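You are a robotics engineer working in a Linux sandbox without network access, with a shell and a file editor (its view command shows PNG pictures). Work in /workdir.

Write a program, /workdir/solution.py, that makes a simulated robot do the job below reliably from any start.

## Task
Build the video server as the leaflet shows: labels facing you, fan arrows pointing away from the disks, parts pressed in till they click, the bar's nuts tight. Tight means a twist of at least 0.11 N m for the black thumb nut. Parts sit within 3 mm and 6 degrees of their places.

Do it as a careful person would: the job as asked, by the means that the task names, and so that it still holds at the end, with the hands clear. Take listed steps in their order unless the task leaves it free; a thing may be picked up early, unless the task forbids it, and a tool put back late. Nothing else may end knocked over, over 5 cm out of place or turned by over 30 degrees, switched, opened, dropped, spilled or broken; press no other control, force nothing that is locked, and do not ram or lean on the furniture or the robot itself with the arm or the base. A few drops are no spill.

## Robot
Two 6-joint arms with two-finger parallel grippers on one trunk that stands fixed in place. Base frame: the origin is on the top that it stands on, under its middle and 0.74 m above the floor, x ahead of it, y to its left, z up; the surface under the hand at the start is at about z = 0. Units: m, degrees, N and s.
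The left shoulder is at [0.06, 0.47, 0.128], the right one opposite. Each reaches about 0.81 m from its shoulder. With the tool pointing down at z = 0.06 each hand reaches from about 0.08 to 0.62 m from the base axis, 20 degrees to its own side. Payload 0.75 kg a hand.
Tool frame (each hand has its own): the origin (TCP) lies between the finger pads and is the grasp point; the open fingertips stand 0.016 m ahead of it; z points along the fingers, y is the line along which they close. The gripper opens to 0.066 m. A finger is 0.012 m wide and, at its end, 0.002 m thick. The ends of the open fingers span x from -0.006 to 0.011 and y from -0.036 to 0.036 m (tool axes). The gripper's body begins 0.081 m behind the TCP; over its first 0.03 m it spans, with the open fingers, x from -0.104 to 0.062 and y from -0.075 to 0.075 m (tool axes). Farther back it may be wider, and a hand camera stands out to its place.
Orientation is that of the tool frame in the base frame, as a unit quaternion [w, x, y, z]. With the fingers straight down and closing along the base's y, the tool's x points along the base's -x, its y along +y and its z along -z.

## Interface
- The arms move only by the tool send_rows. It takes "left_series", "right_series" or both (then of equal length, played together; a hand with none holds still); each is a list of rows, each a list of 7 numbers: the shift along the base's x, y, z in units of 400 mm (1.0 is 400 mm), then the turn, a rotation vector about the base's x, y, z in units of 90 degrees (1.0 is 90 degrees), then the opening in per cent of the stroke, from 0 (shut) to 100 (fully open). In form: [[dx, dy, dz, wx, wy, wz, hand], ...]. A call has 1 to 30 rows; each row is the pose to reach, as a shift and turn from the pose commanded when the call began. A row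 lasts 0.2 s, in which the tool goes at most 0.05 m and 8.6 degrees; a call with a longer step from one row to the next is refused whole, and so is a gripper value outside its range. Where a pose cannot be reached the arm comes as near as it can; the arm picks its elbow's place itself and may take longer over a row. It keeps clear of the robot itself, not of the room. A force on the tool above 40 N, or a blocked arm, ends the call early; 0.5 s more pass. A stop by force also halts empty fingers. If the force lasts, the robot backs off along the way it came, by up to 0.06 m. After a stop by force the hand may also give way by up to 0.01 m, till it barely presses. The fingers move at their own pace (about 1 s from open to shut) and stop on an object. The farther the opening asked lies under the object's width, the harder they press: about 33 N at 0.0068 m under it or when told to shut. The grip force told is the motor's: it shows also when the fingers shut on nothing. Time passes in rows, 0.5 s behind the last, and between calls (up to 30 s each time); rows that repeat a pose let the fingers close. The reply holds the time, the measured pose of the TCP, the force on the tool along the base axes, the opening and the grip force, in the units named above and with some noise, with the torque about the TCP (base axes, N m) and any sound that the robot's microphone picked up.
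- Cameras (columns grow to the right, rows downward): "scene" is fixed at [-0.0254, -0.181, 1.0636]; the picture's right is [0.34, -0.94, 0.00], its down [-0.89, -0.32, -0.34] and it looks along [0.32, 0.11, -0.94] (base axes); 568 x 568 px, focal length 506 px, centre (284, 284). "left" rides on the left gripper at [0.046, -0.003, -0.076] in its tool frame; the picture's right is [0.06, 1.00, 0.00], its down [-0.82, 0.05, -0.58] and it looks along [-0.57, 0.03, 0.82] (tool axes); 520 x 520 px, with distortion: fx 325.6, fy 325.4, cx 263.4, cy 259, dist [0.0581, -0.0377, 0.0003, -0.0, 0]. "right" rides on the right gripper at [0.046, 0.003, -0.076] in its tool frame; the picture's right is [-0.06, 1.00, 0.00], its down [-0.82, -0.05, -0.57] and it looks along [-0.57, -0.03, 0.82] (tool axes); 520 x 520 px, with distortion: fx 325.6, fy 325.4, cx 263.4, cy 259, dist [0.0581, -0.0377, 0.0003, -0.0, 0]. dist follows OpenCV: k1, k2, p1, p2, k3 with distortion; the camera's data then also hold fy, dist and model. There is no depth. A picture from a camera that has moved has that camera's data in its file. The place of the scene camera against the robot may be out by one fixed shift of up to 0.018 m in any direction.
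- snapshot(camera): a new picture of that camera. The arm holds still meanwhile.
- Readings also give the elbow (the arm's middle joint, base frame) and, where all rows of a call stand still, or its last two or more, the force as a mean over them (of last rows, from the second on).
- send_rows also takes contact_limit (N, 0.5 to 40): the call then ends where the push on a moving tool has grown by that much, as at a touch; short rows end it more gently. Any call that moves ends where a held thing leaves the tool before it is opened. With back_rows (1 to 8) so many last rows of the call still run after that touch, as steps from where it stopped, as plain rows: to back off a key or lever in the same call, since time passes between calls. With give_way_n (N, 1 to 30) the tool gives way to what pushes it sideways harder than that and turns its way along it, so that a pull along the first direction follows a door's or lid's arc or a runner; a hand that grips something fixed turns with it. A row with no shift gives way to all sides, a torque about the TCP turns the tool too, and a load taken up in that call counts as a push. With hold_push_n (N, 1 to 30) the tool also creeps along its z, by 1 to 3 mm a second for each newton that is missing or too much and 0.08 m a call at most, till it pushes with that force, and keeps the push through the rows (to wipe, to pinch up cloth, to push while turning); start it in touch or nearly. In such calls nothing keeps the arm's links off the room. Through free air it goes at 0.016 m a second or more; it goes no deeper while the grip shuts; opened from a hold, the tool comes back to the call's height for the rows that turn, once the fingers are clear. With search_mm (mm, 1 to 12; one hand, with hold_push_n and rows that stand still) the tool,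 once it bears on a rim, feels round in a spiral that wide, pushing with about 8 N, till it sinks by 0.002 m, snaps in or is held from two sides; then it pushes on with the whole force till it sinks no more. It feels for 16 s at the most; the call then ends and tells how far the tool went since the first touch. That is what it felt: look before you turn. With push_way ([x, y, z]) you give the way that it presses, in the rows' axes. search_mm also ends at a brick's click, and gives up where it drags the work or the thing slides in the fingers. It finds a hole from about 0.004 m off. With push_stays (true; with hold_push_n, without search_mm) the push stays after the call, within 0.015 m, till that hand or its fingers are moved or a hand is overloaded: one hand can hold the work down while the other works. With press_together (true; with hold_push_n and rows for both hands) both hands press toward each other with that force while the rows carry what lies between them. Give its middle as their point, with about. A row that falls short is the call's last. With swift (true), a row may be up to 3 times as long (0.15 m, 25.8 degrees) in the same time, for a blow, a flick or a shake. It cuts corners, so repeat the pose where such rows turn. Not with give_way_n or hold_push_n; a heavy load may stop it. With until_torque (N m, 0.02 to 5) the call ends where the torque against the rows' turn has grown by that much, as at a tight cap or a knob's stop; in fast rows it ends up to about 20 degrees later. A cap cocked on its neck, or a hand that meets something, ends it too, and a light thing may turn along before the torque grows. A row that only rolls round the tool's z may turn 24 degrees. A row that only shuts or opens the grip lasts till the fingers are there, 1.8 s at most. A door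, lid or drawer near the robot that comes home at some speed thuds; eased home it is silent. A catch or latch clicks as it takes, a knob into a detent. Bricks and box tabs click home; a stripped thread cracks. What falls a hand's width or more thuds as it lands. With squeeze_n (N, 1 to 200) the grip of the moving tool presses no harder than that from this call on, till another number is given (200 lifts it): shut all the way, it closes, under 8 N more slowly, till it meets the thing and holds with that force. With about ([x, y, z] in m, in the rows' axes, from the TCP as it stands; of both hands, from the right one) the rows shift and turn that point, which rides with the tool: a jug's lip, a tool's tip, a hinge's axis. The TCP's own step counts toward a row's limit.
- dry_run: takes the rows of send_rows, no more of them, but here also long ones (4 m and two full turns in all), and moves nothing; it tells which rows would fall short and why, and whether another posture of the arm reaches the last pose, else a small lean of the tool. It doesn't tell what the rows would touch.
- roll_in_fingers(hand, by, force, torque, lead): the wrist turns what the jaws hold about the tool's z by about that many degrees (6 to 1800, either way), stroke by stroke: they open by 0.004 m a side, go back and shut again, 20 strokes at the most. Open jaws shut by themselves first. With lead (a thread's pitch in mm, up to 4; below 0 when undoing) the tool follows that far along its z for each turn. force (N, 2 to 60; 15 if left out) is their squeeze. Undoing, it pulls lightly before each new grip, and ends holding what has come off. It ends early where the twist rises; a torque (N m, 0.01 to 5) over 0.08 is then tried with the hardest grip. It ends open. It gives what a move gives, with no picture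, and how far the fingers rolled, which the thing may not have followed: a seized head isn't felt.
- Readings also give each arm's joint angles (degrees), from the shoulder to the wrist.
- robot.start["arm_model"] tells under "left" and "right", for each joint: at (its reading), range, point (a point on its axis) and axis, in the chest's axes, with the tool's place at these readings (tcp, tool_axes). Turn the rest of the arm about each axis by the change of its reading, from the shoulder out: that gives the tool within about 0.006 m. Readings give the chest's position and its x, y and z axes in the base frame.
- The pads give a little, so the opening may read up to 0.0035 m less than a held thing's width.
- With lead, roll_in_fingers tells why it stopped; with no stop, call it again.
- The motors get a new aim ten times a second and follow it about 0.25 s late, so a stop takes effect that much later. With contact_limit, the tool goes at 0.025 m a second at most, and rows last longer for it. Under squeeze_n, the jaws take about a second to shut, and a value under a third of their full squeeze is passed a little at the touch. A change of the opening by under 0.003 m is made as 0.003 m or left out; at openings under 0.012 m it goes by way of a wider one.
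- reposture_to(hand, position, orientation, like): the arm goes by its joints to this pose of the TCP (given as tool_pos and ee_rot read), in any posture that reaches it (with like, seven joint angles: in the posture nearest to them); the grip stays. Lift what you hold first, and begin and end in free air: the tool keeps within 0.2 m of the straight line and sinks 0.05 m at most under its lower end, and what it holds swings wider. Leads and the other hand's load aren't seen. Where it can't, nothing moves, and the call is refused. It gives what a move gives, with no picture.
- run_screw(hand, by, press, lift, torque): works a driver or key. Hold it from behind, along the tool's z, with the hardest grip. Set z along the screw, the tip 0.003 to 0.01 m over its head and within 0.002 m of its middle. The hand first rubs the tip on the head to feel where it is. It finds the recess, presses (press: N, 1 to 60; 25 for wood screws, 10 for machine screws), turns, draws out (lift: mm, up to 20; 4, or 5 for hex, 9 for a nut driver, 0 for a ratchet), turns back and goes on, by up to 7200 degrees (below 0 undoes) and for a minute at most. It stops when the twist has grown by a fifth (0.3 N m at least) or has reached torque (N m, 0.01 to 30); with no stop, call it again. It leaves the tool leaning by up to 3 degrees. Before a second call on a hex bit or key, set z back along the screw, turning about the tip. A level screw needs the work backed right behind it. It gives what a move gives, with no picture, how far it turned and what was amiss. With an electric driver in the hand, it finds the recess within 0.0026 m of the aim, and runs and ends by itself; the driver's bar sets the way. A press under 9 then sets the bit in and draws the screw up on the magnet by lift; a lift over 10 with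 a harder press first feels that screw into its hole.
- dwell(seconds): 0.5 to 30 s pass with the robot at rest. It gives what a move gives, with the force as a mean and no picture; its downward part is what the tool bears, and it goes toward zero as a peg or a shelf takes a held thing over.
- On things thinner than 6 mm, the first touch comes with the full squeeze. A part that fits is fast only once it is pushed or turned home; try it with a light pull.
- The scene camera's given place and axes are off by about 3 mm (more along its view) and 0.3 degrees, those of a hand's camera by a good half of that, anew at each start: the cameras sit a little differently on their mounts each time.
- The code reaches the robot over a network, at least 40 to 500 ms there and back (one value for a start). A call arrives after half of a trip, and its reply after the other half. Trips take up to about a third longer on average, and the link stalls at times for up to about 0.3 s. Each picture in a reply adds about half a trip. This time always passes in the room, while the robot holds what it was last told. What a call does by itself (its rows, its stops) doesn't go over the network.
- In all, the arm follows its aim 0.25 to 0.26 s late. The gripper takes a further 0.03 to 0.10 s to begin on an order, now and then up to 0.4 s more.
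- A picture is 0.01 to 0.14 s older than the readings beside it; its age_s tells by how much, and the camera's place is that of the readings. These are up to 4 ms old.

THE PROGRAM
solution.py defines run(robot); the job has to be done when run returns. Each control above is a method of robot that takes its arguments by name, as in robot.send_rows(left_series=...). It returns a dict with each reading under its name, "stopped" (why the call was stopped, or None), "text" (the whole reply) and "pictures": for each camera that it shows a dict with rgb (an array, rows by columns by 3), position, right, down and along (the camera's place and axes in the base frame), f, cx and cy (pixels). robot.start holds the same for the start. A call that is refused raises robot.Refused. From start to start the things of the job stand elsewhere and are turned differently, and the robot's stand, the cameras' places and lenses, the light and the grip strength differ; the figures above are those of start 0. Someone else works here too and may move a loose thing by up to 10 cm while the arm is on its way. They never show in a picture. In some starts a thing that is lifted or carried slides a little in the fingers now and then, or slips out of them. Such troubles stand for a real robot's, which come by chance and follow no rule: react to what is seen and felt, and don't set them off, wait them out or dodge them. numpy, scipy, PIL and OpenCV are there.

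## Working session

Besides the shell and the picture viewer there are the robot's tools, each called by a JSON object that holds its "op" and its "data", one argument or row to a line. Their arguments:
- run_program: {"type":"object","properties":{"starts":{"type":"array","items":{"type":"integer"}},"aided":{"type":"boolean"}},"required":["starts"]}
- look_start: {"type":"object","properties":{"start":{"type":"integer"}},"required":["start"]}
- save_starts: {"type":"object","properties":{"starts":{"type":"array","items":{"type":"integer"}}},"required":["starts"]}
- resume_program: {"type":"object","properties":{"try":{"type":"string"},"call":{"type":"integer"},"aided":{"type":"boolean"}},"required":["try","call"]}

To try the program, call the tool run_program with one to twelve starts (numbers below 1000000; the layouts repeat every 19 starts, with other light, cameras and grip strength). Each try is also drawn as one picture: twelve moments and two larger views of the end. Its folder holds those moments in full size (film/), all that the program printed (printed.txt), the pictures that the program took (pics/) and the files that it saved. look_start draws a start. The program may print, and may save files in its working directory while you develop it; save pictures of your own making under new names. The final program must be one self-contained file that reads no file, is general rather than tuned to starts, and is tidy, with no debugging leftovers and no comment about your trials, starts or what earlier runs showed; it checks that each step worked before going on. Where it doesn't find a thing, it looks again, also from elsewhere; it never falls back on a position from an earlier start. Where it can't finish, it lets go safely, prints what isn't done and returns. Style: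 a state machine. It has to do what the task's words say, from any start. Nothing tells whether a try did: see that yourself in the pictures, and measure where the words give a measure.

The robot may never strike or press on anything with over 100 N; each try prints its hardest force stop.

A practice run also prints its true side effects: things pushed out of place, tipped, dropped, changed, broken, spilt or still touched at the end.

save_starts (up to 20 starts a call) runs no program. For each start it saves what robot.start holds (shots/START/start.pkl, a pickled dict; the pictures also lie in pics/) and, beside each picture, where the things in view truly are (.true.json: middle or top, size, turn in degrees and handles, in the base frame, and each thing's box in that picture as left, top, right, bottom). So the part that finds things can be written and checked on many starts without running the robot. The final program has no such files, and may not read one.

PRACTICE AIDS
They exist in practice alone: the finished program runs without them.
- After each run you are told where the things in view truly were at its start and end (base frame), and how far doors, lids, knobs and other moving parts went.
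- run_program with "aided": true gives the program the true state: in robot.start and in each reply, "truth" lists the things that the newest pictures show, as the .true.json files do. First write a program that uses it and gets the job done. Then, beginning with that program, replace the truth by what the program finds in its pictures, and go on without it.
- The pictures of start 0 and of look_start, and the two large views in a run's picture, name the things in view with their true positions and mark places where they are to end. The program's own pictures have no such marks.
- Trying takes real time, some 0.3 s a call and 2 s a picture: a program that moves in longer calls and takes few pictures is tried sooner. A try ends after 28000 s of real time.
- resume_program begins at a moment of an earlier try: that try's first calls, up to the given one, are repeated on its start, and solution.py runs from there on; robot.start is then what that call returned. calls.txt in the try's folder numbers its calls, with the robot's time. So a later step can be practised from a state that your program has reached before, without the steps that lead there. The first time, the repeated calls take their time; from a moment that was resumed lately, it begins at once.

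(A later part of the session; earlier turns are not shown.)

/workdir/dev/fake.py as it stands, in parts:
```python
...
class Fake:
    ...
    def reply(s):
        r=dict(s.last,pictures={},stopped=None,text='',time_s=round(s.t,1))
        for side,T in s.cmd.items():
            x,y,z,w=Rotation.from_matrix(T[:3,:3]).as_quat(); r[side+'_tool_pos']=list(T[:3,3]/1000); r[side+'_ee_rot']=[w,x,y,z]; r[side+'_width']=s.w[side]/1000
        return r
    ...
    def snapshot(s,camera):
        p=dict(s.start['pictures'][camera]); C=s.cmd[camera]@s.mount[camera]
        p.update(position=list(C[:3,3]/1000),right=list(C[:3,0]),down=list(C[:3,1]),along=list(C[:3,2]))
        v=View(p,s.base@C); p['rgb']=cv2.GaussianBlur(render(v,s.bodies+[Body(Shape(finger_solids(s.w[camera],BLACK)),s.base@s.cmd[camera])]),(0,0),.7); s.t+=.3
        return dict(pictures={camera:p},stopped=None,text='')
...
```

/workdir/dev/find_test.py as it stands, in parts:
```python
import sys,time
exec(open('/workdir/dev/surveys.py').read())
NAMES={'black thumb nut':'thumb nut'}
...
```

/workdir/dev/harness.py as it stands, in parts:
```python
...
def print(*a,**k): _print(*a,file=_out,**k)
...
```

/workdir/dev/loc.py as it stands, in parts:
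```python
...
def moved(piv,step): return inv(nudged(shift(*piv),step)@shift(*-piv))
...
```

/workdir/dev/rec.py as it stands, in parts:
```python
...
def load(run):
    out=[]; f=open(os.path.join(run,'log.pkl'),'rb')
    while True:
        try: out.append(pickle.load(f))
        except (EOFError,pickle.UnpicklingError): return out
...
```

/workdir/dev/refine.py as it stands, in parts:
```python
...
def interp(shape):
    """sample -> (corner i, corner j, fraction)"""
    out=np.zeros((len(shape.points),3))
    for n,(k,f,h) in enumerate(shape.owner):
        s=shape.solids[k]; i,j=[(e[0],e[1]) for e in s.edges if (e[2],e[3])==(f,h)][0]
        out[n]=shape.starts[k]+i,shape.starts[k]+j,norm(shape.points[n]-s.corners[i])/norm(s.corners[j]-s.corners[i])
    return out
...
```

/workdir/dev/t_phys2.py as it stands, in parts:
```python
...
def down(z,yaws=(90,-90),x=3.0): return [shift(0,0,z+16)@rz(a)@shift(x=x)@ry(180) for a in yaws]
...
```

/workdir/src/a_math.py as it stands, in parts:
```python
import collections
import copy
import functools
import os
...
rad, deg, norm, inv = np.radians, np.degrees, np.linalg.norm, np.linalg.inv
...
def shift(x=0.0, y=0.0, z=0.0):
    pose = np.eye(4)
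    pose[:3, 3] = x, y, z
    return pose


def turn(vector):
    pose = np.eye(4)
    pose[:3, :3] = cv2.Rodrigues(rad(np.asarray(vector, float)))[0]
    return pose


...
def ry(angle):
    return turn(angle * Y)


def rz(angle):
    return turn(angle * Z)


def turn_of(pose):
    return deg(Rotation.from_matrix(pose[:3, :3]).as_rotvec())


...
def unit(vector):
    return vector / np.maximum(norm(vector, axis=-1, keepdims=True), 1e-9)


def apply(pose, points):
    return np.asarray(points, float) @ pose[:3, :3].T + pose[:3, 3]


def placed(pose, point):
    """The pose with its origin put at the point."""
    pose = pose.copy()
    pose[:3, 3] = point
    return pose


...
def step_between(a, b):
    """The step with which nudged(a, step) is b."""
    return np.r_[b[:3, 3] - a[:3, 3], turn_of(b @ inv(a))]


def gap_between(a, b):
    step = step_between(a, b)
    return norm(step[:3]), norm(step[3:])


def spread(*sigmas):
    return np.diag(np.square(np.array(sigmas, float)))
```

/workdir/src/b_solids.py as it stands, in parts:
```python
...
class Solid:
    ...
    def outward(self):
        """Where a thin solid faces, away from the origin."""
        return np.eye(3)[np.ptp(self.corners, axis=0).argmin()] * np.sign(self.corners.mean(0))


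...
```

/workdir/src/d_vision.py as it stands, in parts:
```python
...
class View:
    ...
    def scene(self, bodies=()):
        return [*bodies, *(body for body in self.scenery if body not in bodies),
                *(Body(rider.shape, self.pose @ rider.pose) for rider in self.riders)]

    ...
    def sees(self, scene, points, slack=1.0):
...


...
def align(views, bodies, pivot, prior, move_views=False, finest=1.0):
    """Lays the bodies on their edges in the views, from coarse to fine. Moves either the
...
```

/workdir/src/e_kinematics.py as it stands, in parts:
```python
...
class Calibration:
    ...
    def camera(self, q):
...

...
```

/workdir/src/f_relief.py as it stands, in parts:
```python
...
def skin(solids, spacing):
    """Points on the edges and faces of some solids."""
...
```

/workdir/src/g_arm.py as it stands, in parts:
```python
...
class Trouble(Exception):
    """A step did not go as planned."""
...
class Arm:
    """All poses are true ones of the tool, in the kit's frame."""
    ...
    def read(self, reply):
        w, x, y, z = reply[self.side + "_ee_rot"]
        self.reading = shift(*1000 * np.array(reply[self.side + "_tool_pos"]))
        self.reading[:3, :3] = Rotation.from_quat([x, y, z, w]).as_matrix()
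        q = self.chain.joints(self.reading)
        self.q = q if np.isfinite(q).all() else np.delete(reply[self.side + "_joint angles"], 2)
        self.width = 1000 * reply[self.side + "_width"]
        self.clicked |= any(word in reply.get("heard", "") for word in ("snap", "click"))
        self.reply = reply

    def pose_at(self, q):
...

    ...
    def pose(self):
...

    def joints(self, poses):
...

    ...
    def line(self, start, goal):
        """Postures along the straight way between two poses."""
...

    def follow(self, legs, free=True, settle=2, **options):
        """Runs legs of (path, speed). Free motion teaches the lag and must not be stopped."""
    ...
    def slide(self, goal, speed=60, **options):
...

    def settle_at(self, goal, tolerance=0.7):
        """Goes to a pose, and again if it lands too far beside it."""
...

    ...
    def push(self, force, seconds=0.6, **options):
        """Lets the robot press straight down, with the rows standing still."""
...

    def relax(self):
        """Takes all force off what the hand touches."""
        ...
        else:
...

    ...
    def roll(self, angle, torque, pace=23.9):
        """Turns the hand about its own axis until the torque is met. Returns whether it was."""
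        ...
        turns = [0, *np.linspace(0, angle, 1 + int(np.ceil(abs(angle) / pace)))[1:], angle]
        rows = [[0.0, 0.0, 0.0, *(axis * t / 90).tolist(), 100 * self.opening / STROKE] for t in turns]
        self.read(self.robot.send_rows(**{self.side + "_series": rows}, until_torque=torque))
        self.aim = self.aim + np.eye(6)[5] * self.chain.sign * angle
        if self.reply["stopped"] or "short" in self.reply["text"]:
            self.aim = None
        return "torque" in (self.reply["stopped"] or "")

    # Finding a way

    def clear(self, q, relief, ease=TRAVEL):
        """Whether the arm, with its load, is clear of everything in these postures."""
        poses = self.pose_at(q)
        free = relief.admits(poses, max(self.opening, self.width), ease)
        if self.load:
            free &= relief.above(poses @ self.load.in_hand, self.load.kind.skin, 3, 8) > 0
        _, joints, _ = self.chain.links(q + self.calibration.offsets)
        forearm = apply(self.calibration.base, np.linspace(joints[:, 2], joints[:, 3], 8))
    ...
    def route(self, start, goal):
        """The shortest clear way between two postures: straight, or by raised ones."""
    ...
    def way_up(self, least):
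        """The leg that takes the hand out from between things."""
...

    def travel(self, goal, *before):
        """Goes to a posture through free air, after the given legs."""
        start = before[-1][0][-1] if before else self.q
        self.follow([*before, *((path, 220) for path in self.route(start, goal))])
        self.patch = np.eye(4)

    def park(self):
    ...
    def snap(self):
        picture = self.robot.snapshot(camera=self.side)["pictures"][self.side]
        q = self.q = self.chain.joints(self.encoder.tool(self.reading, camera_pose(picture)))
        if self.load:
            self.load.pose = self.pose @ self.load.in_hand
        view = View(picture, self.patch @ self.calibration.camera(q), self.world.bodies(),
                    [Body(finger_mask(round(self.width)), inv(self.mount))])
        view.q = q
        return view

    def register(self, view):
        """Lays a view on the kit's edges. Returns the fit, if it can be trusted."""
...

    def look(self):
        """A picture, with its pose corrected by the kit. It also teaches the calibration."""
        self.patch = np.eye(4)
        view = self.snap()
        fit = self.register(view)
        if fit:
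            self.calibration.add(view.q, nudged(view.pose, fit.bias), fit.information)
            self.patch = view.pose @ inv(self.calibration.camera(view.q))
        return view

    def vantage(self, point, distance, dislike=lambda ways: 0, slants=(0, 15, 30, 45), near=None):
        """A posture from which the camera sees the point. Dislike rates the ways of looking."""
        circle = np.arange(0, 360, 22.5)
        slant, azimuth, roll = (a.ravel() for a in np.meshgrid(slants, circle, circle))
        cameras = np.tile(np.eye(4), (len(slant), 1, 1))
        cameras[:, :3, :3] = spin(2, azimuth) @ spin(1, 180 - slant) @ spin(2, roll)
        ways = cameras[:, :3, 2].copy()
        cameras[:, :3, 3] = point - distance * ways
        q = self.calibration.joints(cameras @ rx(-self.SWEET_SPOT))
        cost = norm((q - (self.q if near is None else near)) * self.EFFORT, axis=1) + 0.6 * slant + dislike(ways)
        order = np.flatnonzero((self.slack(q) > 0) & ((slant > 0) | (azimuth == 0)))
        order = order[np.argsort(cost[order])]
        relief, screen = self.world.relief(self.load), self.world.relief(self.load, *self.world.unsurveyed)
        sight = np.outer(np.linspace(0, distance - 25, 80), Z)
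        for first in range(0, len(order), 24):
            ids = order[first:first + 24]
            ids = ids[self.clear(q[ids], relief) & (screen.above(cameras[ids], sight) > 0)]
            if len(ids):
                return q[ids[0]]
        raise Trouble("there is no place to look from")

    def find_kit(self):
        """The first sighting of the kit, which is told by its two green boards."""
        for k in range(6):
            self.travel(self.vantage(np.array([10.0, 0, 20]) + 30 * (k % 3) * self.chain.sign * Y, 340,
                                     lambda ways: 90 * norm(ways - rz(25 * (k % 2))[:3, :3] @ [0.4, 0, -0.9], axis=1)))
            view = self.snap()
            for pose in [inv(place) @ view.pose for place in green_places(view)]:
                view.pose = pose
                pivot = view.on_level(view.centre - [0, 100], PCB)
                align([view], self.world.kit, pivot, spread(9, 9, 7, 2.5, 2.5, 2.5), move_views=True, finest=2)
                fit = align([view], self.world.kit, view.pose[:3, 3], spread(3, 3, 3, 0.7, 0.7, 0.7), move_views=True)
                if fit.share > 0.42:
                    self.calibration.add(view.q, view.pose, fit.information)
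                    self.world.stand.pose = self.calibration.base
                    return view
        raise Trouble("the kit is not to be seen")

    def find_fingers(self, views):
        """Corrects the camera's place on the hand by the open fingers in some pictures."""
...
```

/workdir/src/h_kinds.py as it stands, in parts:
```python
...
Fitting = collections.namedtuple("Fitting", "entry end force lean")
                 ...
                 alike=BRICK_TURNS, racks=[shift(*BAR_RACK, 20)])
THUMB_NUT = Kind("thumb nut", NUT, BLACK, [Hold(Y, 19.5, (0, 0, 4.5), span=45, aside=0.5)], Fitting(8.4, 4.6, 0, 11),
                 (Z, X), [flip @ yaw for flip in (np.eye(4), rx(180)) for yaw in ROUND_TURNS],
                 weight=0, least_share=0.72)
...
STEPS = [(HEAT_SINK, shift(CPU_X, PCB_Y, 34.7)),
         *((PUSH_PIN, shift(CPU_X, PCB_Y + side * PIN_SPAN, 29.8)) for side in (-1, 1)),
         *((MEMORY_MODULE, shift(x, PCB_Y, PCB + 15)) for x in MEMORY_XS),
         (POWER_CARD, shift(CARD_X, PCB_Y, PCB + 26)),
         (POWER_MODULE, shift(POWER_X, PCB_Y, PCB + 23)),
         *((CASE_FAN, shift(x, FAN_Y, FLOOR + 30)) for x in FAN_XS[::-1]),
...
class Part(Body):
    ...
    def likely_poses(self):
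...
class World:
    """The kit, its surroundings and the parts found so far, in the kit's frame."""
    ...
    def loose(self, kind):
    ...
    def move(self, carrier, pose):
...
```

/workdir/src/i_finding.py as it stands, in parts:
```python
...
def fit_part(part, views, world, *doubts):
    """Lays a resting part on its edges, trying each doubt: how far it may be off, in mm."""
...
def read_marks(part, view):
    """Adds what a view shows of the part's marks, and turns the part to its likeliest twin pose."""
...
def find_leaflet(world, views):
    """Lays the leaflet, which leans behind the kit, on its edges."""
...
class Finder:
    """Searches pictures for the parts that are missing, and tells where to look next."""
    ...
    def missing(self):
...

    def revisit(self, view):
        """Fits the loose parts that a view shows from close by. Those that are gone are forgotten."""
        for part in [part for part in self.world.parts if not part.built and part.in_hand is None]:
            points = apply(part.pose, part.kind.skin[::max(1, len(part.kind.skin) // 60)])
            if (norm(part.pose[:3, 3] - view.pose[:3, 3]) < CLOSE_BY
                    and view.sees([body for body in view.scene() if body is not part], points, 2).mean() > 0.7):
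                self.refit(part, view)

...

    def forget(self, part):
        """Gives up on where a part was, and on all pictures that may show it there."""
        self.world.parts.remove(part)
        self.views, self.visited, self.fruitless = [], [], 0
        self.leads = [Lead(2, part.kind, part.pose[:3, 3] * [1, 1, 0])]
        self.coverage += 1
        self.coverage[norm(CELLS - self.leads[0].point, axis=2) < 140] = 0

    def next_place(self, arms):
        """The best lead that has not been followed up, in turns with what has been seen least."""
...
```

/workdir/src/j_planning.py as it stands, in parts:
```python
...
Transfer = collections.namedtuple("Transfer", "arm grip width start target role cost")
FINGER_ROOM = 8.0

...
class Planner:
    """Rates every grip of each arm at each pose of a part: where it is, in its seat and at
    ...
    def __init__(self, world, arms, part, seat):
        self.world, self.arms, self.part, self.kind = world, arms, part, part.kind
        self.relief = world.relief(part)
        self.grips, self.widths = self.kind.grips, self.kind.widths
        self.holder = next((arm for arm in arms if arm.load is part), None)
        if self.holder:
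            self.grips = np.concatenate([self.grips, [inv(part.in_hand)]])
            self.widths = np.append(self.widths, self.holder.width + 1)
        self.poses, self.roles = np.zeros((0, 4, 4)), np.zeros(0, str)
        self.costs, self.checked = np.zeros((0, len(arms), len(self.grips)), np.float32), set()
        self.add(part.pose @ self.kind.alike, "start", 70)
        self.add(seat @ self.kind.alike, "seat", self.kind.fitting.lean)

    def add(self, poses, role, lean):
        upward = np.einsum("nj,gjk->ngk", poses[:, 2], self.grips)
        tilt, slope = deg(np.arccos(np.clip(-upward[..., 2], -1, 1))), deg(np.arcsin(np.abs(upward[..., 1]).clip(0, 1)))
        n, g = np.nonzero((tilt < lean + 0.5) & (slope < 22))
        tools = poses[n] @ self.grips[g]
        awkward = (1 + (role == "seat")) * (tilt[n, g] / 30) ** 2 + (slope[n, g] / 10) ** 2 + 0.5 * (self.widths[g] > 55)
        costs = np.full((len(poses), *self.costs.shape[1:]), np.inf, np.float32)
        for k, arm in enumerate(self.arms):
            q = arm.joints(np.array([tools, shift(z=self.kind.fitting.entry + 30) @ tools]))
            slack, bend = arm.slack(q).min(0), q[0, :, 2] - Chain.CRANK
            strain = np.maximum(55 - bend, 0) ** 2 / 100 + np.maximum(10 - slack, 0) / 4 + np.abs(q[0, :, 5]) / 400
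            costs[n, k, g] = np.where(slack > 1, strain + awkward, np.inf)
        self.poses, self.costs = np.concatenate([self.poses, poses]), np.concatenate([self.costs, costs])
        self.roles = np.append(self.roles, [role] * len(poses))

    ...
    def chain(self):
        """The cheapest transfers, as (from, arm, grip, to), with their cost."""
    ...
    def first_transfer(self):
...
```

```bash
cd /workdir; python - <<'E'
def sub(path, old, new, count=1):
    s=open(path).read()
    assert old in s, (path, old)
    open(path,'w').write(s.replace(old,new,count))
G='src/g_arm.py'
sub(G,'''        self.clicked |= any(word in reply.get("heard", "") for word in ("snap", "click"))
        self.reply = reply
''','''        self.reply = self.listen(reply)

    def listen(self, reply):
        self.clicked |= any(word in reply.get("heard", "") for word in ("snap", "click"))
        return reply
''')
sub(G,'''picture = self.robot.snapshot(camera=self.side)["pictures"][self.side]''','''picture = self.listen(self.robot.snapshot(camera=self.side))["pictures"][self.side]''')
sub(G,'''    def travel(self, goal, *before):
        """Goes to a posture through free air, after the given legs."""
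        start = before[-1][0][-1] if before else self.q
        self.follow([*before, *((path, 220) for path in self.route(start, goal))])
        self.patch = np.eye(4)
''','''    def rise(self, least):
        self.follow([self.way_up(least)], free=False, settle=0)

    def travel(self, goal, before=(), after=()):
        """Goes to a posture through free air, between the given legs."""
        start = before[-1][0][-1] if before else self.q
        self.follow([*before, *((path, 220) for path in self.route(start, goal)), *after])
        self.patch = np.eye(4)
''')
sub(G,'''    def look(self):
        """A picture, with its pose corrected by the kit. It also teaches the calibration."""
        self.patch = np.eye(4)
        view = self.snap()
        fit = self.register(view)
''','''    def track(self, view, carrier):
        """Follows the chassis or the tray if it has slid farther than the arm could be out."""
        before, pivot = carrier.pose, self.pose[:3, 3]
        fit = align([view], [carrier], pivot, spread(2.5, 2.5, 0.1, 0.03, 0.03, 1.2))
        after, carrier.pose = carrier.pose, before
        doubt = 0.8 + 1.5 * np.trace(self.calibration.doubt(view.q)[:2, :2]) ** 0.5
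        if fit.share > 0.4 and fit.count > 40 and norm(fit.step[:2]) + abs(fit.step[5]) > doubt:
            self.world.move(carrier, after)

    def look(self, carrier=None):
        """A picture, with its pose corrected by the kit. It also teaches the calibration."""
        self.patch = np.eye(4)
        view = self.snap()
        if carrier:
            self.track(view, carrier)
        fit = self.register(view)
''')
sub(G,'''    def vantage(self, point''','''    def would_see(self, q, point):
        x, y, z = apply(inv(self.calibration.camera(q)), point)
        return abs(x) < 0.5 * z and -0.55 * z < y < 0.3 * z

    def vantage(self, point''')
sub(G,'''    # Finding a way
''','''    # The load

    def take(self, part, grip):
        """Notes a part as held. The pads centre and align it; the rest is as the hand came down."""
        miss = inv(part.pose @ grip) @ self.pose
        part.in_hand = inv(grip @ shift(miss[0, 3], 0, miss[2, 3]) @ ry(turn_of(miss)[1]))
        part.carrier, self.load, self.lag.weight = None, part, part.kind.weight

    def let_go(self):
        self.load.in_hand, self.load, self.lag.weight = None, None, 0.0

    def find_load(self, view):
        """Fits the load to a view, as it was taken or as it may have slid. Returns whether it is there."""
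        part, axes, results = self.load, np.kron(np.eye(2), self.pose[:3, :3]), []
        for prior, handicap in ((spread(0.8, 0.4, 0.8, 1, 1.5, 1), 0), (spread(5, 0.5, 5, 2, 12, 2), 0.08)):
            part.pose = self.pose @ part.in_hand
            fit = align([view], [part], apply(self.pose, TIP - 6 * Z), axes @ prior @ axes.T)
            results.append((fit.share - handicap, part.pose))
        part.share, part.pose = max(results, key=lambda result: result[0])
        read_marks(part, view)
        part.in_hand = inv(self.pose) @ part.pose
        return part.share > 0.3

    # Finding a way
''')
P='src/j_planning.py'
sub(P,'''        self.add(seat @ self.kind.alike, "seat", self.kind.fitting.lean)

    def add(self, poses, role, lean):
        upward = np.einsum("nj,gjk->ngk", poses[:, 2], self.grips)''','''        self.add(seat @ self.kind.alike, "seat", self.kind.fitting.lean, seat[:3, 2])

    def add(self, poses, role, lean, up=Z):
        upward = np.einsum("nj,gjk->ngk", up @ poses[:, :3, :3], self.grips)''')
sub(P,'''            strain = np.maximum(55 - bend, 0) ** 2 / 100 + np.maximum(10 - slack, 0) / 4 + np.abs(q[0, :, 5]) / 400
''','''            twist = q[0, :, 5] * arm.chain.sign + WIND * (role == "seat" and self.kind is THUMB_NUT)
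            strain = np.maximum(55 - bend, 0) ** 2 / 100 + np.maximum(10 - slack, 0) / 4 + np.abs(twist) / 400
''')
sub(P,"FINGER_ROOM = 8.0","FINGER_ROOM, WIND = 8.0, 158.0")
sub('src/h_kinds.py',"Fitting(8.4, 4.6, 0, 11)","Fitting(8.4, 4.6, 0, 1)")
E
cat > src/k_job.py <<'E'


# ----------------------------------------------------------------------------
# The job, as a state machine
# ----------------------------------------------------------------------------

SURVEY = {"right": ((130, -120), (130, 30), (-200, -30), (-200, -250), (-60, -290), (-50, -420), (120, -420),
                    (260, -330), (90, -260)),
          "left": ((130, 120), (260, 280), (130, 330), (20, 290), (-110, 330), (-200, 200))}


class Job:
    """Each state is a method that returns the next state. Trouble leads to recover."""

    PATIENCE = 12

    def __init__(self, robot):
        self.robot, self.world = robot, World()
        self.arms = [Arm(robot, side, self.world) for side in SURVEY]
        self.finder, self.steps = Finder(self.world), list(STEPS)
        self.arm, self.part, self.transfer = self.arms[0], None, None
        self.unsurveyed, self.survey_views = list(self.arms), []
        self.setbacks, self.plans, self.looks = 0, 0, []

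    def run(self):
        state = self.survey
        while state:
            try:
                state = state()
            except (Trouble, self.robot.Refused) as trouble:
                print(f"Trouble in {state.__name__}: {trouble}")
                self.setbacks += 1
                state = self.recover if self.setbacks <= self.PATIENCE else self.give_up

    # Helpers

    def use(self, arm):
        """Makes an arm the working one, with the other out of its way."""
        for self.arm in sorted(self.arms, key=lambda other: other is arm):
            if self.arm is not arm:
                self.arm.park()
        return arm

    def nearest_arms(self, point):
        return sorted(self.arms, key=lambda arm: norm(apply(arm.calibration.base, arm.chain.shoulder) - point)
                      - 70 * (arm is self.arm))

    def look_at(self, point, distance, arms=None, **wishes):
        """A picture of a point, by the nearest arm that can take it."""
        for arm in arms or self.nearest_arms(point):
            arm.opening = arm.opening if arm.load else STROKE
            for farther in (0, 40, 90):
                posture = arm.vantage(np.array(point, float), distance + farther, **wishes)
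                if posture is not None:
                    self.use(arm).travel(posture)
                    return arm.look()

    def seat(self):
        """The seat of the step at hand. A nut is put on aslant where the arm is at full stretch."""
        kind, seat = self.steps[0]
        seat = self.world.chassis.pose @ seat
        if kind is THUMB_NUT:
            arm = self.nearest_arms(seat[:3, 3])[0]
            way = (seat[:3, 3] - apply(arm.calibration.base, arm.chain.shoulder)) * [1, 1, 0]
            seat = placed(turn(np.interp(norm(way), (520, 560), (0, 10)) * np.cross(unit(way), Z)) @ seat, seat[:3, 3])
        return seat

    def tool_at(self, height):
        """The hand's pose with its load this high over the target."""
        return shift(z=height) @ self.target() @ inv(self.part.in_hand)

    def target(self):
        return self.holder().pose @ self.aim if self.holder() else self.aim

    def holder(self):
        return {"seat": self.world.chassis, "rack": self.world.tray}.get(self.transfer.role)

    def height(self):
        """How high the load is over the target."""
        return (self.arm.pose @ self.part.in_hand)[2, 3] - self.target()[2, 3]

    def lose_load(self):
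        self.part.pose = self.arm.pose @ self.part.in_hand
        self.arm.let_go()
        self.finder.forget(self.part)

    def look_at_load(self):
        """Checks the load and its target. Returns whether the plan still holds."""
        before = self.part.in_hand
        if not self.arm.find_load(self.arm.look(self.holder())):
            self.lose_load()
            raise Trouble(f"the {self.part.kind.name} is not in the hand")
        gap, angle = gap_between(before, self.part.in_hand)
        return gap < 4 and angle < 6

    # States that find things

    def survey(self):
        """Each arm finds the kit and looks over its side of the table."""
        while self.unsurveyed:
            arm = self.use(self.unsurveyed[0])
            views = [arm.find_kit(), *(self.look_at((x, y, 10), 290, [arm]) for x, y in SURVEY[arm.side])]
            views = [view for view in views if view]
            arm.find_fingers(views)
            for view in views:
                arm.register(view)
            self.survey_views += views
            self.unsurveyed.pop(0)
        find_leaflet(self.world, self.survey_views)
        self.world.unsurveyed = []
        self.finder.search(self.survey_views)
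        return self.choose

    def choose(self):
        """Takes up the next step, once everything has been found."""
        if not self.steps:
            return self.finish
        kind, seat = self.steps[0][0], self.seat()
        parts = self.world.loose(kind)
        if self.finder.missing() and self.finder.fruitless < (8 if parts else 30):
            return self.search
        if not parts:
            print(f"The {kind.name} was not found.")
            return self.give_up
        if self.part not in parts:
            self.part = min(parts, key=lambda part: (part.failures, norm(part.pose[:3, 3] - seat[:3, 3])))
            self.plans, self.looks = 0, []
        doubtful = len(self.part.likely_poses()) > 1 or (self.part.failures and not self.looks)
        return self.examine if doubtful else self.plan

    def search(self):
        view = self.look_at(self.finder.next_place(self.arms) + 10 * Z, 190)
        self.finder.search([view] if view else [])
        return self.choose

    def examine(self):
        """Looks at the part from close by, from a side on which its marks may be."""
        part = self.part
        if len(self.looks) == 6:
            raise Trouble(f"the marks on the {part.kind.name} are not to be seen")
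        faces = np.array([pose[:3, :3] @ mark.outward() for pose in part.likely_poses()
                          for mark in part.shape.marks[:1]]).reshape(-1, 3)
        earlier = np.reshape(self.looks, (-1, 3))
        view = self.look_at(part.pose[:3, 3] + 8 * Z, 170, slants=(15, 30, 45, 60), dislike=lambda ways: (
            200 * (ways @ earlier.T > 0.9).sum(1) - 350 * np.clip(-ways @ faces.T - 0.3, 0, 0.4).sum(1)))
        if not view:
            raise Trouble(f"there is no place from which to see the {part.kind.name}")
        self.looks.append(unit(part.pose[:3, 3] - view.pose[:3, 3]))
        self.finder.revisit(view, part)
        return self.choose

    def plan(self):
        self.plans += 1
        if self.plans > 12:
            raise Trouble(f"the {self.part.kind.name} keeps needing a new plan")
        self.transfer = Planner(self.world, self.arms, self.part, self.seat()).first_transfer()
        if not self.transfer:
            raise Trouble(f"no grip takes the {self.part.kind.name} to its seat")
        self.aim = inv(self.holder().pose) @ self.transfer.target if self.holder() else self.transfer.target
        self.part.pose = self.transfer.start
        if self.arm.load:
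            self.part.in_hand = inv(self.transfer.grip)
        return self.carry if self.arm.load else self.approach

    # States that move a part

    def approach(self):
        """Comes over the part and fits it again, as it may have been moved."""
        part, arm = self.part, self.use(self.transfer.arm)
        arm.opening, before = STROKE, part.pose
        hover = arm.over(part.pose @ self.transfer.grip, 50)
        if arm.would_see(hover, part.pose[:3, 3]):
            arm.travel(hover)
            view = arm.look(part.carrier)
        else:
            view = self.look_at(part.pose[:3, 3], 150, [arm], near=hover)
        if view:
            self.finder.revisit(view, part)
        gap, angle = gap_between(before, part.pose)
        if part not in self.world.parts or gap > 3 or angle > 6 or len(part.likely_poses()) > 1:
            return self.choose
        if np.abs(arm.q - hover).max() > 3:
            arm.travel(hover)
        return self.grasp

    def grasp(self):
        part, arm, width = self.part, self.arm, self.transfer.width
        tool = part.pose @ self.transfer.grip
        arm.grip(width + FINGER_ROOM)
        arm.settle_at(tool, 1.1)
        if gap_between(tool, arm.pose)[0] > 3:
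            raise Trouble(f"the fingers did not get round the {part.kind.name}")
        arm.grip(0)
        if not width - 4.5 < arm.width < width + 1.5:
            arm.grip(width + FINGER_ROOM)
            raise Trouble(f"the fingers shut to {arm.width:.0f} mm on the {part.kind.name}")
        arm.take(part, self.transfer.grip)
        return self.carry

    def carry(self):
        """Takes the part to just over its target, and sees how it lies in the hand."""
        arm = self.arm
        goal = self.tool_at(12 + (self.part.kind.fitting.entry if self.holder() else 0))
        over = arm.over(goal, 0)
        arm.travel(over, [arm.way_up(20)], [(arm.line(arm.pose_at(over), goal), 90)])
        if not self.look_at_load():
            return self.plan
        return self.insert if self.holder() else self.set_down

    def set_down(self):
        self.arm.settle_at(self.tool_at(2), 2.0)
        self.arm.slide(self.tool_at(-1), 25, free=False)
        return self.release

    def insert(self):
        """Lowers the part past the rim of its place, and feels for the way in if it bears on it."""
        arm, (entry, end, force, _) = self.arm, self.part.kind.fitting
        arm.clicked = False
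        arm.settle_at(self.tool_at(entry + 3))
        arm.slide(self.tool_at(max(entry - 7, end - 1.5)), 25, free=False)
        if self.height() > entry - 2.5:
            arm.push(8, search_mm=4)
            if self.height() > entry - 2.5:
                raise Trouble(f"the {self.part.kind.name} does not go in")
            self.aim = placed(self.aim, apply(inv(self.holder().pose), placed(
                arm.pose @ self.part.in_hand, (arm.pose @ self.part.in_hand)[:3, 3] - self.height() * Z)[:3, 3]))
        if self.part.kind is THUMB_NUT:
            return self.screw
        if not arm.clicked:
            arm.slide(self.tool_at(0.5), 40, free=False)
        return self.press if force and self.transfer.role == "seat" else self.release

    def press(self):
        """Presses harder and harder, until the part clicks."""
        arm, force = self.arm, self.part.kind.fitting.force
        efforts = (lambda: arm.press(self.tool_at(self.height()), min(force, 26)),
                   lambda: arm.push(min(force + 6, 30), 1.0),
                   lambda: arm.push(min(force + 10, 30), search_mm=3))
        for effort in efforts:
            if not arm.clicked:
                effort()
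        if not arm.clicked:
            raise Trouble(f"the {self.part.kind.name} does not click")
        return self.release

    def screw(self):
        """Runs the nut down stroke by stroke, until three strokes in a row meet the torque."""
        arm, part, sign = self.arm, self.part, self.arm.chain.sign
        attitude, firm = self.tool_at(0), 0
        wound = arm.joints(attitude)[5] * sign
        for _ in range(16):
            before = arm.q[5] * sign
            met = arm.roll(WIND - before, 0.2 if firm else 0.16, 8 if firm else 23.9)
            firm = firm + 1 if met and (not firm or arm.q[5] * sign - before < 30) else int(met)
            if arm.load:
                arm.let_go()
                part.pose, part.carrier = self.world.chassis.pose @ self.steps[0][1], self.world.chassis
            if firm == 3:
                return self.release
            arm.grip(29)
            start = -30 if firm else -WIND
            arm.roll(start - arm.q[5] * sign, 5)
            arm.look(self.world.chassis)
            stud = part.pose[:3, 3] + 5.2 * Z
            grip = placed(attitude @ rz(start - wound), stud) @ shift(-2.5 if firm else -0.5, 0, -10)
            miss = step_between(grip, arm.pose)
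            if norm(miss[:2]) > 1.3 or abs(miss[2]) > 2:
                arm.slide(shift(z=5) @ grip, free=False, settle=0)
                arm.slide(grip, 30, free=False)
            arm.grip(0)
            if not 16 < arm.width < 21:
                arm.grip(29)
                raise Trouble("the nut is not on its stud")
        arm.grip(29)
        raise Trouble("the nut does not get tight")

    def release(self):
        arm, part = self.arm, self.part
        arm.relax()
        arm.grip(self.transfer.width + FINGER_ROOM)
        if arm.load:
            arm.let_go()
            part.pose, part.carrier = self.target(), self.holder()
        arm.rise(40)
        return self.check if self.transfer.role == "seat" else self.choose

    def check(self):
        """A part counts as built in if it has clicked, or else if it is seen in its seat."""
        part, (kind, seat) = self.part, self.steps[0]
        if not kind.fitting.force:
            self.arm.grip(STROKE)
            view, seat = self.arm.look(self.world.chassis), part.pose
            fit = align([view], [part], seat[:3, 3], spread(0.6, 0.6, 2, 2, 2, 1))
            gap, angle = gap_between(seat, part.pose)
            if fit.share < 0.35 or gap > 2.8 or angle > 5:
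                raise Trouble(f"the {kind.name} is not in its seat")
        part.built = True
        self.steps.pop(0)
        print(f"The {kind.name} is in.")
        return self.choose

    # States that end things

    def recover(self):
        """Gets the hand into free air, and finds out whether it still holds its load."""
        arm = self.arm
        arm.relax()
        if arm.load and arm.width < self.transfer.width - 4.5:
            self.lose_load()
        arm.rise(15)
        if self.unsurveyed:
            return self.survey
        if arm.load:
            self.look_at_load()
            return self.plan
        if self.part:
            self.part.failures += 1
        self.part = None
        return self.choose

    def give_up(self):
        """Puts down what is held, and says what is left."""
        for kind, _ in self.steps:
            print(f"Not done: the {kind.name}.")
        with contextlib.suppress(Trouble, self.robot.Refused):
            if self.arm.load:
                self.arm.relax()
                self.arm.push(3)
                self.arm.grip(self.transfer.width + FINGER_ROOM)
                self.arm.let_go()
            self.arm.rise(40)
            self.finish()

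    def finish(self):
        self.use(self.arm).park()


def run(robot):
    Job(robot).run()
E
python - <<'E'
def sub(path, old, new, count=1):
    s=open(path).read()
    assert old in s, (path, old)
    open(path,'w').write(s.replace(old,new,count))
import os; os.chdir('/workdir')
sub('src/a_math.py','import copy\n','import contextlib\nimport copy\n')
sub('src/g_arm.py','''                return q[ids[0]]
        raise Trouble("there is no place to look from")
''','''                return q[ids[0]]
''')
sub('src/g_arm.py','''"""A posture from which the camera sees the point. Dislike rates the ways of looking."""''','''"""A posture from which the camera sees the point, if there is one. Dislike rates the ways of looking."""''')
sub('src/g_arm.py','''            self.travel(self.vantage(np.array([10.0, 0, 20]) + 30 * (k % 3) * self.chain.sign * Y, 340,
                                     lambda ways: 90 * norm(ways - rz(25 * (k % 2))[:3, :3] @ [0.4, 0, -0.9], axis=1)))
''','''            posture = self.vantage(np.array([10.0, 0, 20]) + 30 * (k % 3) * self.chain.sign * Y, 340,
                                   lambda ways: 90 * norm(ways - rz(25 * (k % 2))[:3, :3] @ [0.4, 0, -0.9], axis=1))
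            if posture is not None:
                self.travel(posture)
''')
s=open('src/i_finding.py').read()
a=s.index('    def revisit('); b=s.index('    def forget(')
s=s[:a]+'''    def revisit(self, view, wanted):
        """Fits a part and its neighbours to a close view. Those that are gone are forgotten."""
        for part in [part for part in self.world.parts if not part.built]:
            points = apply(part.pose, part.kind.skin[::max(1, len(part.kind.skin) // 60)])
            shown = view.sees([body for body in view.scene() if body is not part], points, 2).mean()
            if part is wanted or (shown > 0.8 and not part.carrier
                                  and norm(part.pose[:3, 3] - wanted.pose[:3, 3]) < 110):
                before = part.pose
                if fit_part(part, [view], self.world, 1, 2 + part.kind.size.max() / 25) > 0.8 * part.kind.least_share:
                    read_marks(part, view)
                else:
                    part.pose = before
                    self.forget(part)
                    view.scenery.remove(part)

'''+s[b:]
open('src/i_finding.py','w').write(s)
E
```

```text
(no output)
```

```bash
cd /workdir; wc -l src/*.py dev/*.py; cat src/a_math.py src/b_solids.py
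```

```text
    93 src/a_math.py
    95 src/b_solids.py
   191 src/c_models.py
   260 src/d_vision.py
   119 src/e_kinematics.py
    98 src/f_relief.py
   455 src/g_arm.py
   173 src/h_kinds.py
   335 src/i_finding.py
   130 src/j_planning.py
   339 src/k_job.py
    22 dev/cal4.py
    32 dev/calmodel.py
    32 dev/fake.py
    21 dev/find_test.py
    47 dev/fingerfit.py
    41 dev/fiterr.py
    23 dev/geo.py
    14 dev/grip.py
    25 dev/harness.py
    42 dev/kin.py
    30 dev/lagdata.py
    18 dev/lagfit.py
    22 dev/lib.py
    32 dev/loc.py
    39 dev/plan_test.py
    22 dev/rec.py
    63 dev/refine.py
    70 dev/sfm.py
     7 dev/show.py
    18 dev/surveys.py
    36 dev/t_lag.py
    56 dev/t_nut.py
    69 dev/t_phys1.py
    84 dev/t_phys2.py
    21 dev/t_survey.py
    64 dev/views.py
  3238 total
import collections
import contextlib
import copy
import functools
import os

os.environ.setdefault("OPENBLAS_NUM_THREADS", "1")

import cv2
import numpy as np
from scipy.spatial.transform import Rotation

cv2.setNumThreads(1)


# ----------------------------------------------------------------------------
# Poses: 4 x 4 matrices, lengths in mm, angles in degrees
# ----------------------------------------------------------------------------

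rad, deg, norm, inv = np.radians, np.degrees, np.linalg.norm, np.linalg.inv
X, Y, Z = np.eye(3)


def shift(x=0.0, y=0.0, z=0.0):
    pose = np.eye(4)
    pose[:3, 3] = x, y, z
    return pose


def turn(vector):
    pose = np.eye(4)
    pose[:3, :3] = cv2.Rodrigues(rad(np.asarray(vector, float)))[0]
    return pose


def rx(angle):
    return turn(angle * X)


def ry(angle):
    return turn(angle * Y)


def rz(angle):
    return turn(angle * Z)


def turn_of(pose):
    return deg(Rotation.from_matrix(pose[:3, :3]).as_rotvec())


def yaw_of(vector):
    return deg(np.arctan2(vector[1], vector[0]))


def wrap(angle, period=360):
    return (angle + period / 2) % period - period / 2


def unit(vector):
    return vector / np.maximum(norm(vector, axis=-1, keepdims=True), 1e-9)


def apply(pose, points):
    return np.asarray(points, float) @ pose[:3, :3].T + pose[:3, 3]


def placed(pose, point):
    """The pose with its origin put at the point."""
    pose = pose.copy()
    pose[:3, 3] = point
    return pose


def nudged(pose, step):
    """The pose shifted and turned about its own origin, in the outer axes."""
    return placed(turn(step[3:]) @ pose, pose[:3, 3] + step[:3])


def step_between(a, b):
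    """The step with which nudged(a, step) is b."""
    return np.r_[b[:3, 3] - a[:3, 3], turn_of(b @ inv(a))]


def gap_between(a, b):
    step = step_between(a, b)
    return norm(step[:3]), norm(step[3:])


def spread(*sigmas):
    return np.diag(np.square(np.array(sigmas, float)))


# ----------------------------------------------------------------------------
# Shapes made of convex solids
# ----------------------------------------------------------------------------

class Solid:
    """A convex solid between two matching polygons."""

    def __init__(self, low, high, colour, smooth=False):
        n = len(low)
        self.corners = np.vstack([low, high]).astype(float)
        self.colour = np.array(colour, float)
        faces = [(i, (i + 1) % n, n + (i + 1) % n, n + i) for i in range(n)]
        faces += [range(n), range(n, 2 * n)]
        middle = self.corners.mean(0)
        planes = []
        for face in faces:
            points = self.corners[list(face)]
            normal = unit(np.cross(points, np.roll(points, -1, 0)).sum(0))
            normal *= np.sign(normal @ (points.mean(0) - middle))
            planes.append(np.r_[normal, normal @ points.mean(0)])
        self.planes = np.array(planes)
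        self.edges = []
        for i in range(n):
            j = (i + 1) % n
            self.edges += [(i, j, i, n, False), (n + i, n + j, i, n + 1, False),
                           (j, n + j, i, j, smooth)]

    def outward(self):
        """Where a thin solid faces, away from the origin."""
        return np.eye(3)[np.ptp(self.corners, axis=0).argmin()] * np.sign(self.corners.mean(0))


def prism(outline, span, colour, axis=2, smooth=False):
    """An outline in the two other axes, drawn out along the given axis."""
    low, high = (np.insert(np.array(outline, float), axis, end, 1) for end in span)
    return Solid(low, high, colour, smooth)


def box(xs, ys, zs, colour):
    outline = [(xs[0], ys[0]), (xs[1], ys[0]), (xs[1], ys[1]), (xs[0], ys[1])]
    return prism(outline, zs, colour)


def rod(centre, diameter, span, colour, axis=2):
    angles = np.linspace(0, 2 * np.pi, 20, endpoint=False)
    outline = np.c_[np.cos(angles), np.sin(angles)] * diameter * 0.504 + centre
    return prism(outline, span, colour, axis, smooth=True)


def around(centre, size):
    return centre - size / 2, centre + size / 2


def walls(xs, ys, zs, thickness, colour):
    """Four walls with these outer bounds."""
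    inner = xs[0] + thickness, xs[1] - thickness
    return [box((xs[0], inner[0]), ys, zs, colour), box((inner[1], xs[1]), ys, zs, colour),
            box(inner, (ys[0], ys[0] + thickness), zs, colour),
            box(inner, (ys[1] - thickness, ys[1]), zs, colour)]


class Shape:
    """Solids, with points sampled along their edges. Those in plain only hide others.
    Marks are thin solids that tell the sides of a part apart, the most telling one first."""

    def __init__(self, solids, spacing=2.0, plain=(), marks=()):
        solids, self.marks = [*marks, *solids], marks
        self.solids = solids + list(plain)
        self.corners = np.vstack([s.corners for s in self.solids])
        self.starts = np.cumsum([0] + [len(s.corners) for s in self.solids[:-1]])
        self.low, self.high = self.corners.min(0), self.corners.max(0)
        rows = [np.zeros((0, 14))]
        for k, solid in enumerate(solids):
            for i, j, f, g, smooth in solid.edges:
                a, b = solid.corners[[i, j]]
                if norm(b - a) < 0.5:
                    continue
                n = max(1, int(norm(b - a) / spacing))
                points = a + np.outer((np.arange(n) + 0.5) / n, b - a)
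                rest = np.r_[unit(b - a), solid.planes[f, :3], solid.planes[g, :3], smooth, k]
                rows.append(np.c_[points, np.tile(rest, (n, 1))])
        rows = np.vstack(rows)
        self.points, self.tangents = rows[:, :3], rows[:, 3:6]
        self.sides, self.smooth = rows[:, 6:12].reshape(-1, 2, 3), rows[:, 12] > 0
        self.outward = np.array([mark.outward() for mark in marks] + [np.zeros(3)] * len(solids))
        self.outward = self.outward[rows[:, 13].astype(int)]


class Body:
    """A shape at a pose."""

    def __init__(self, shape, pose):
        self.shape, self.pose = shape, pose
```

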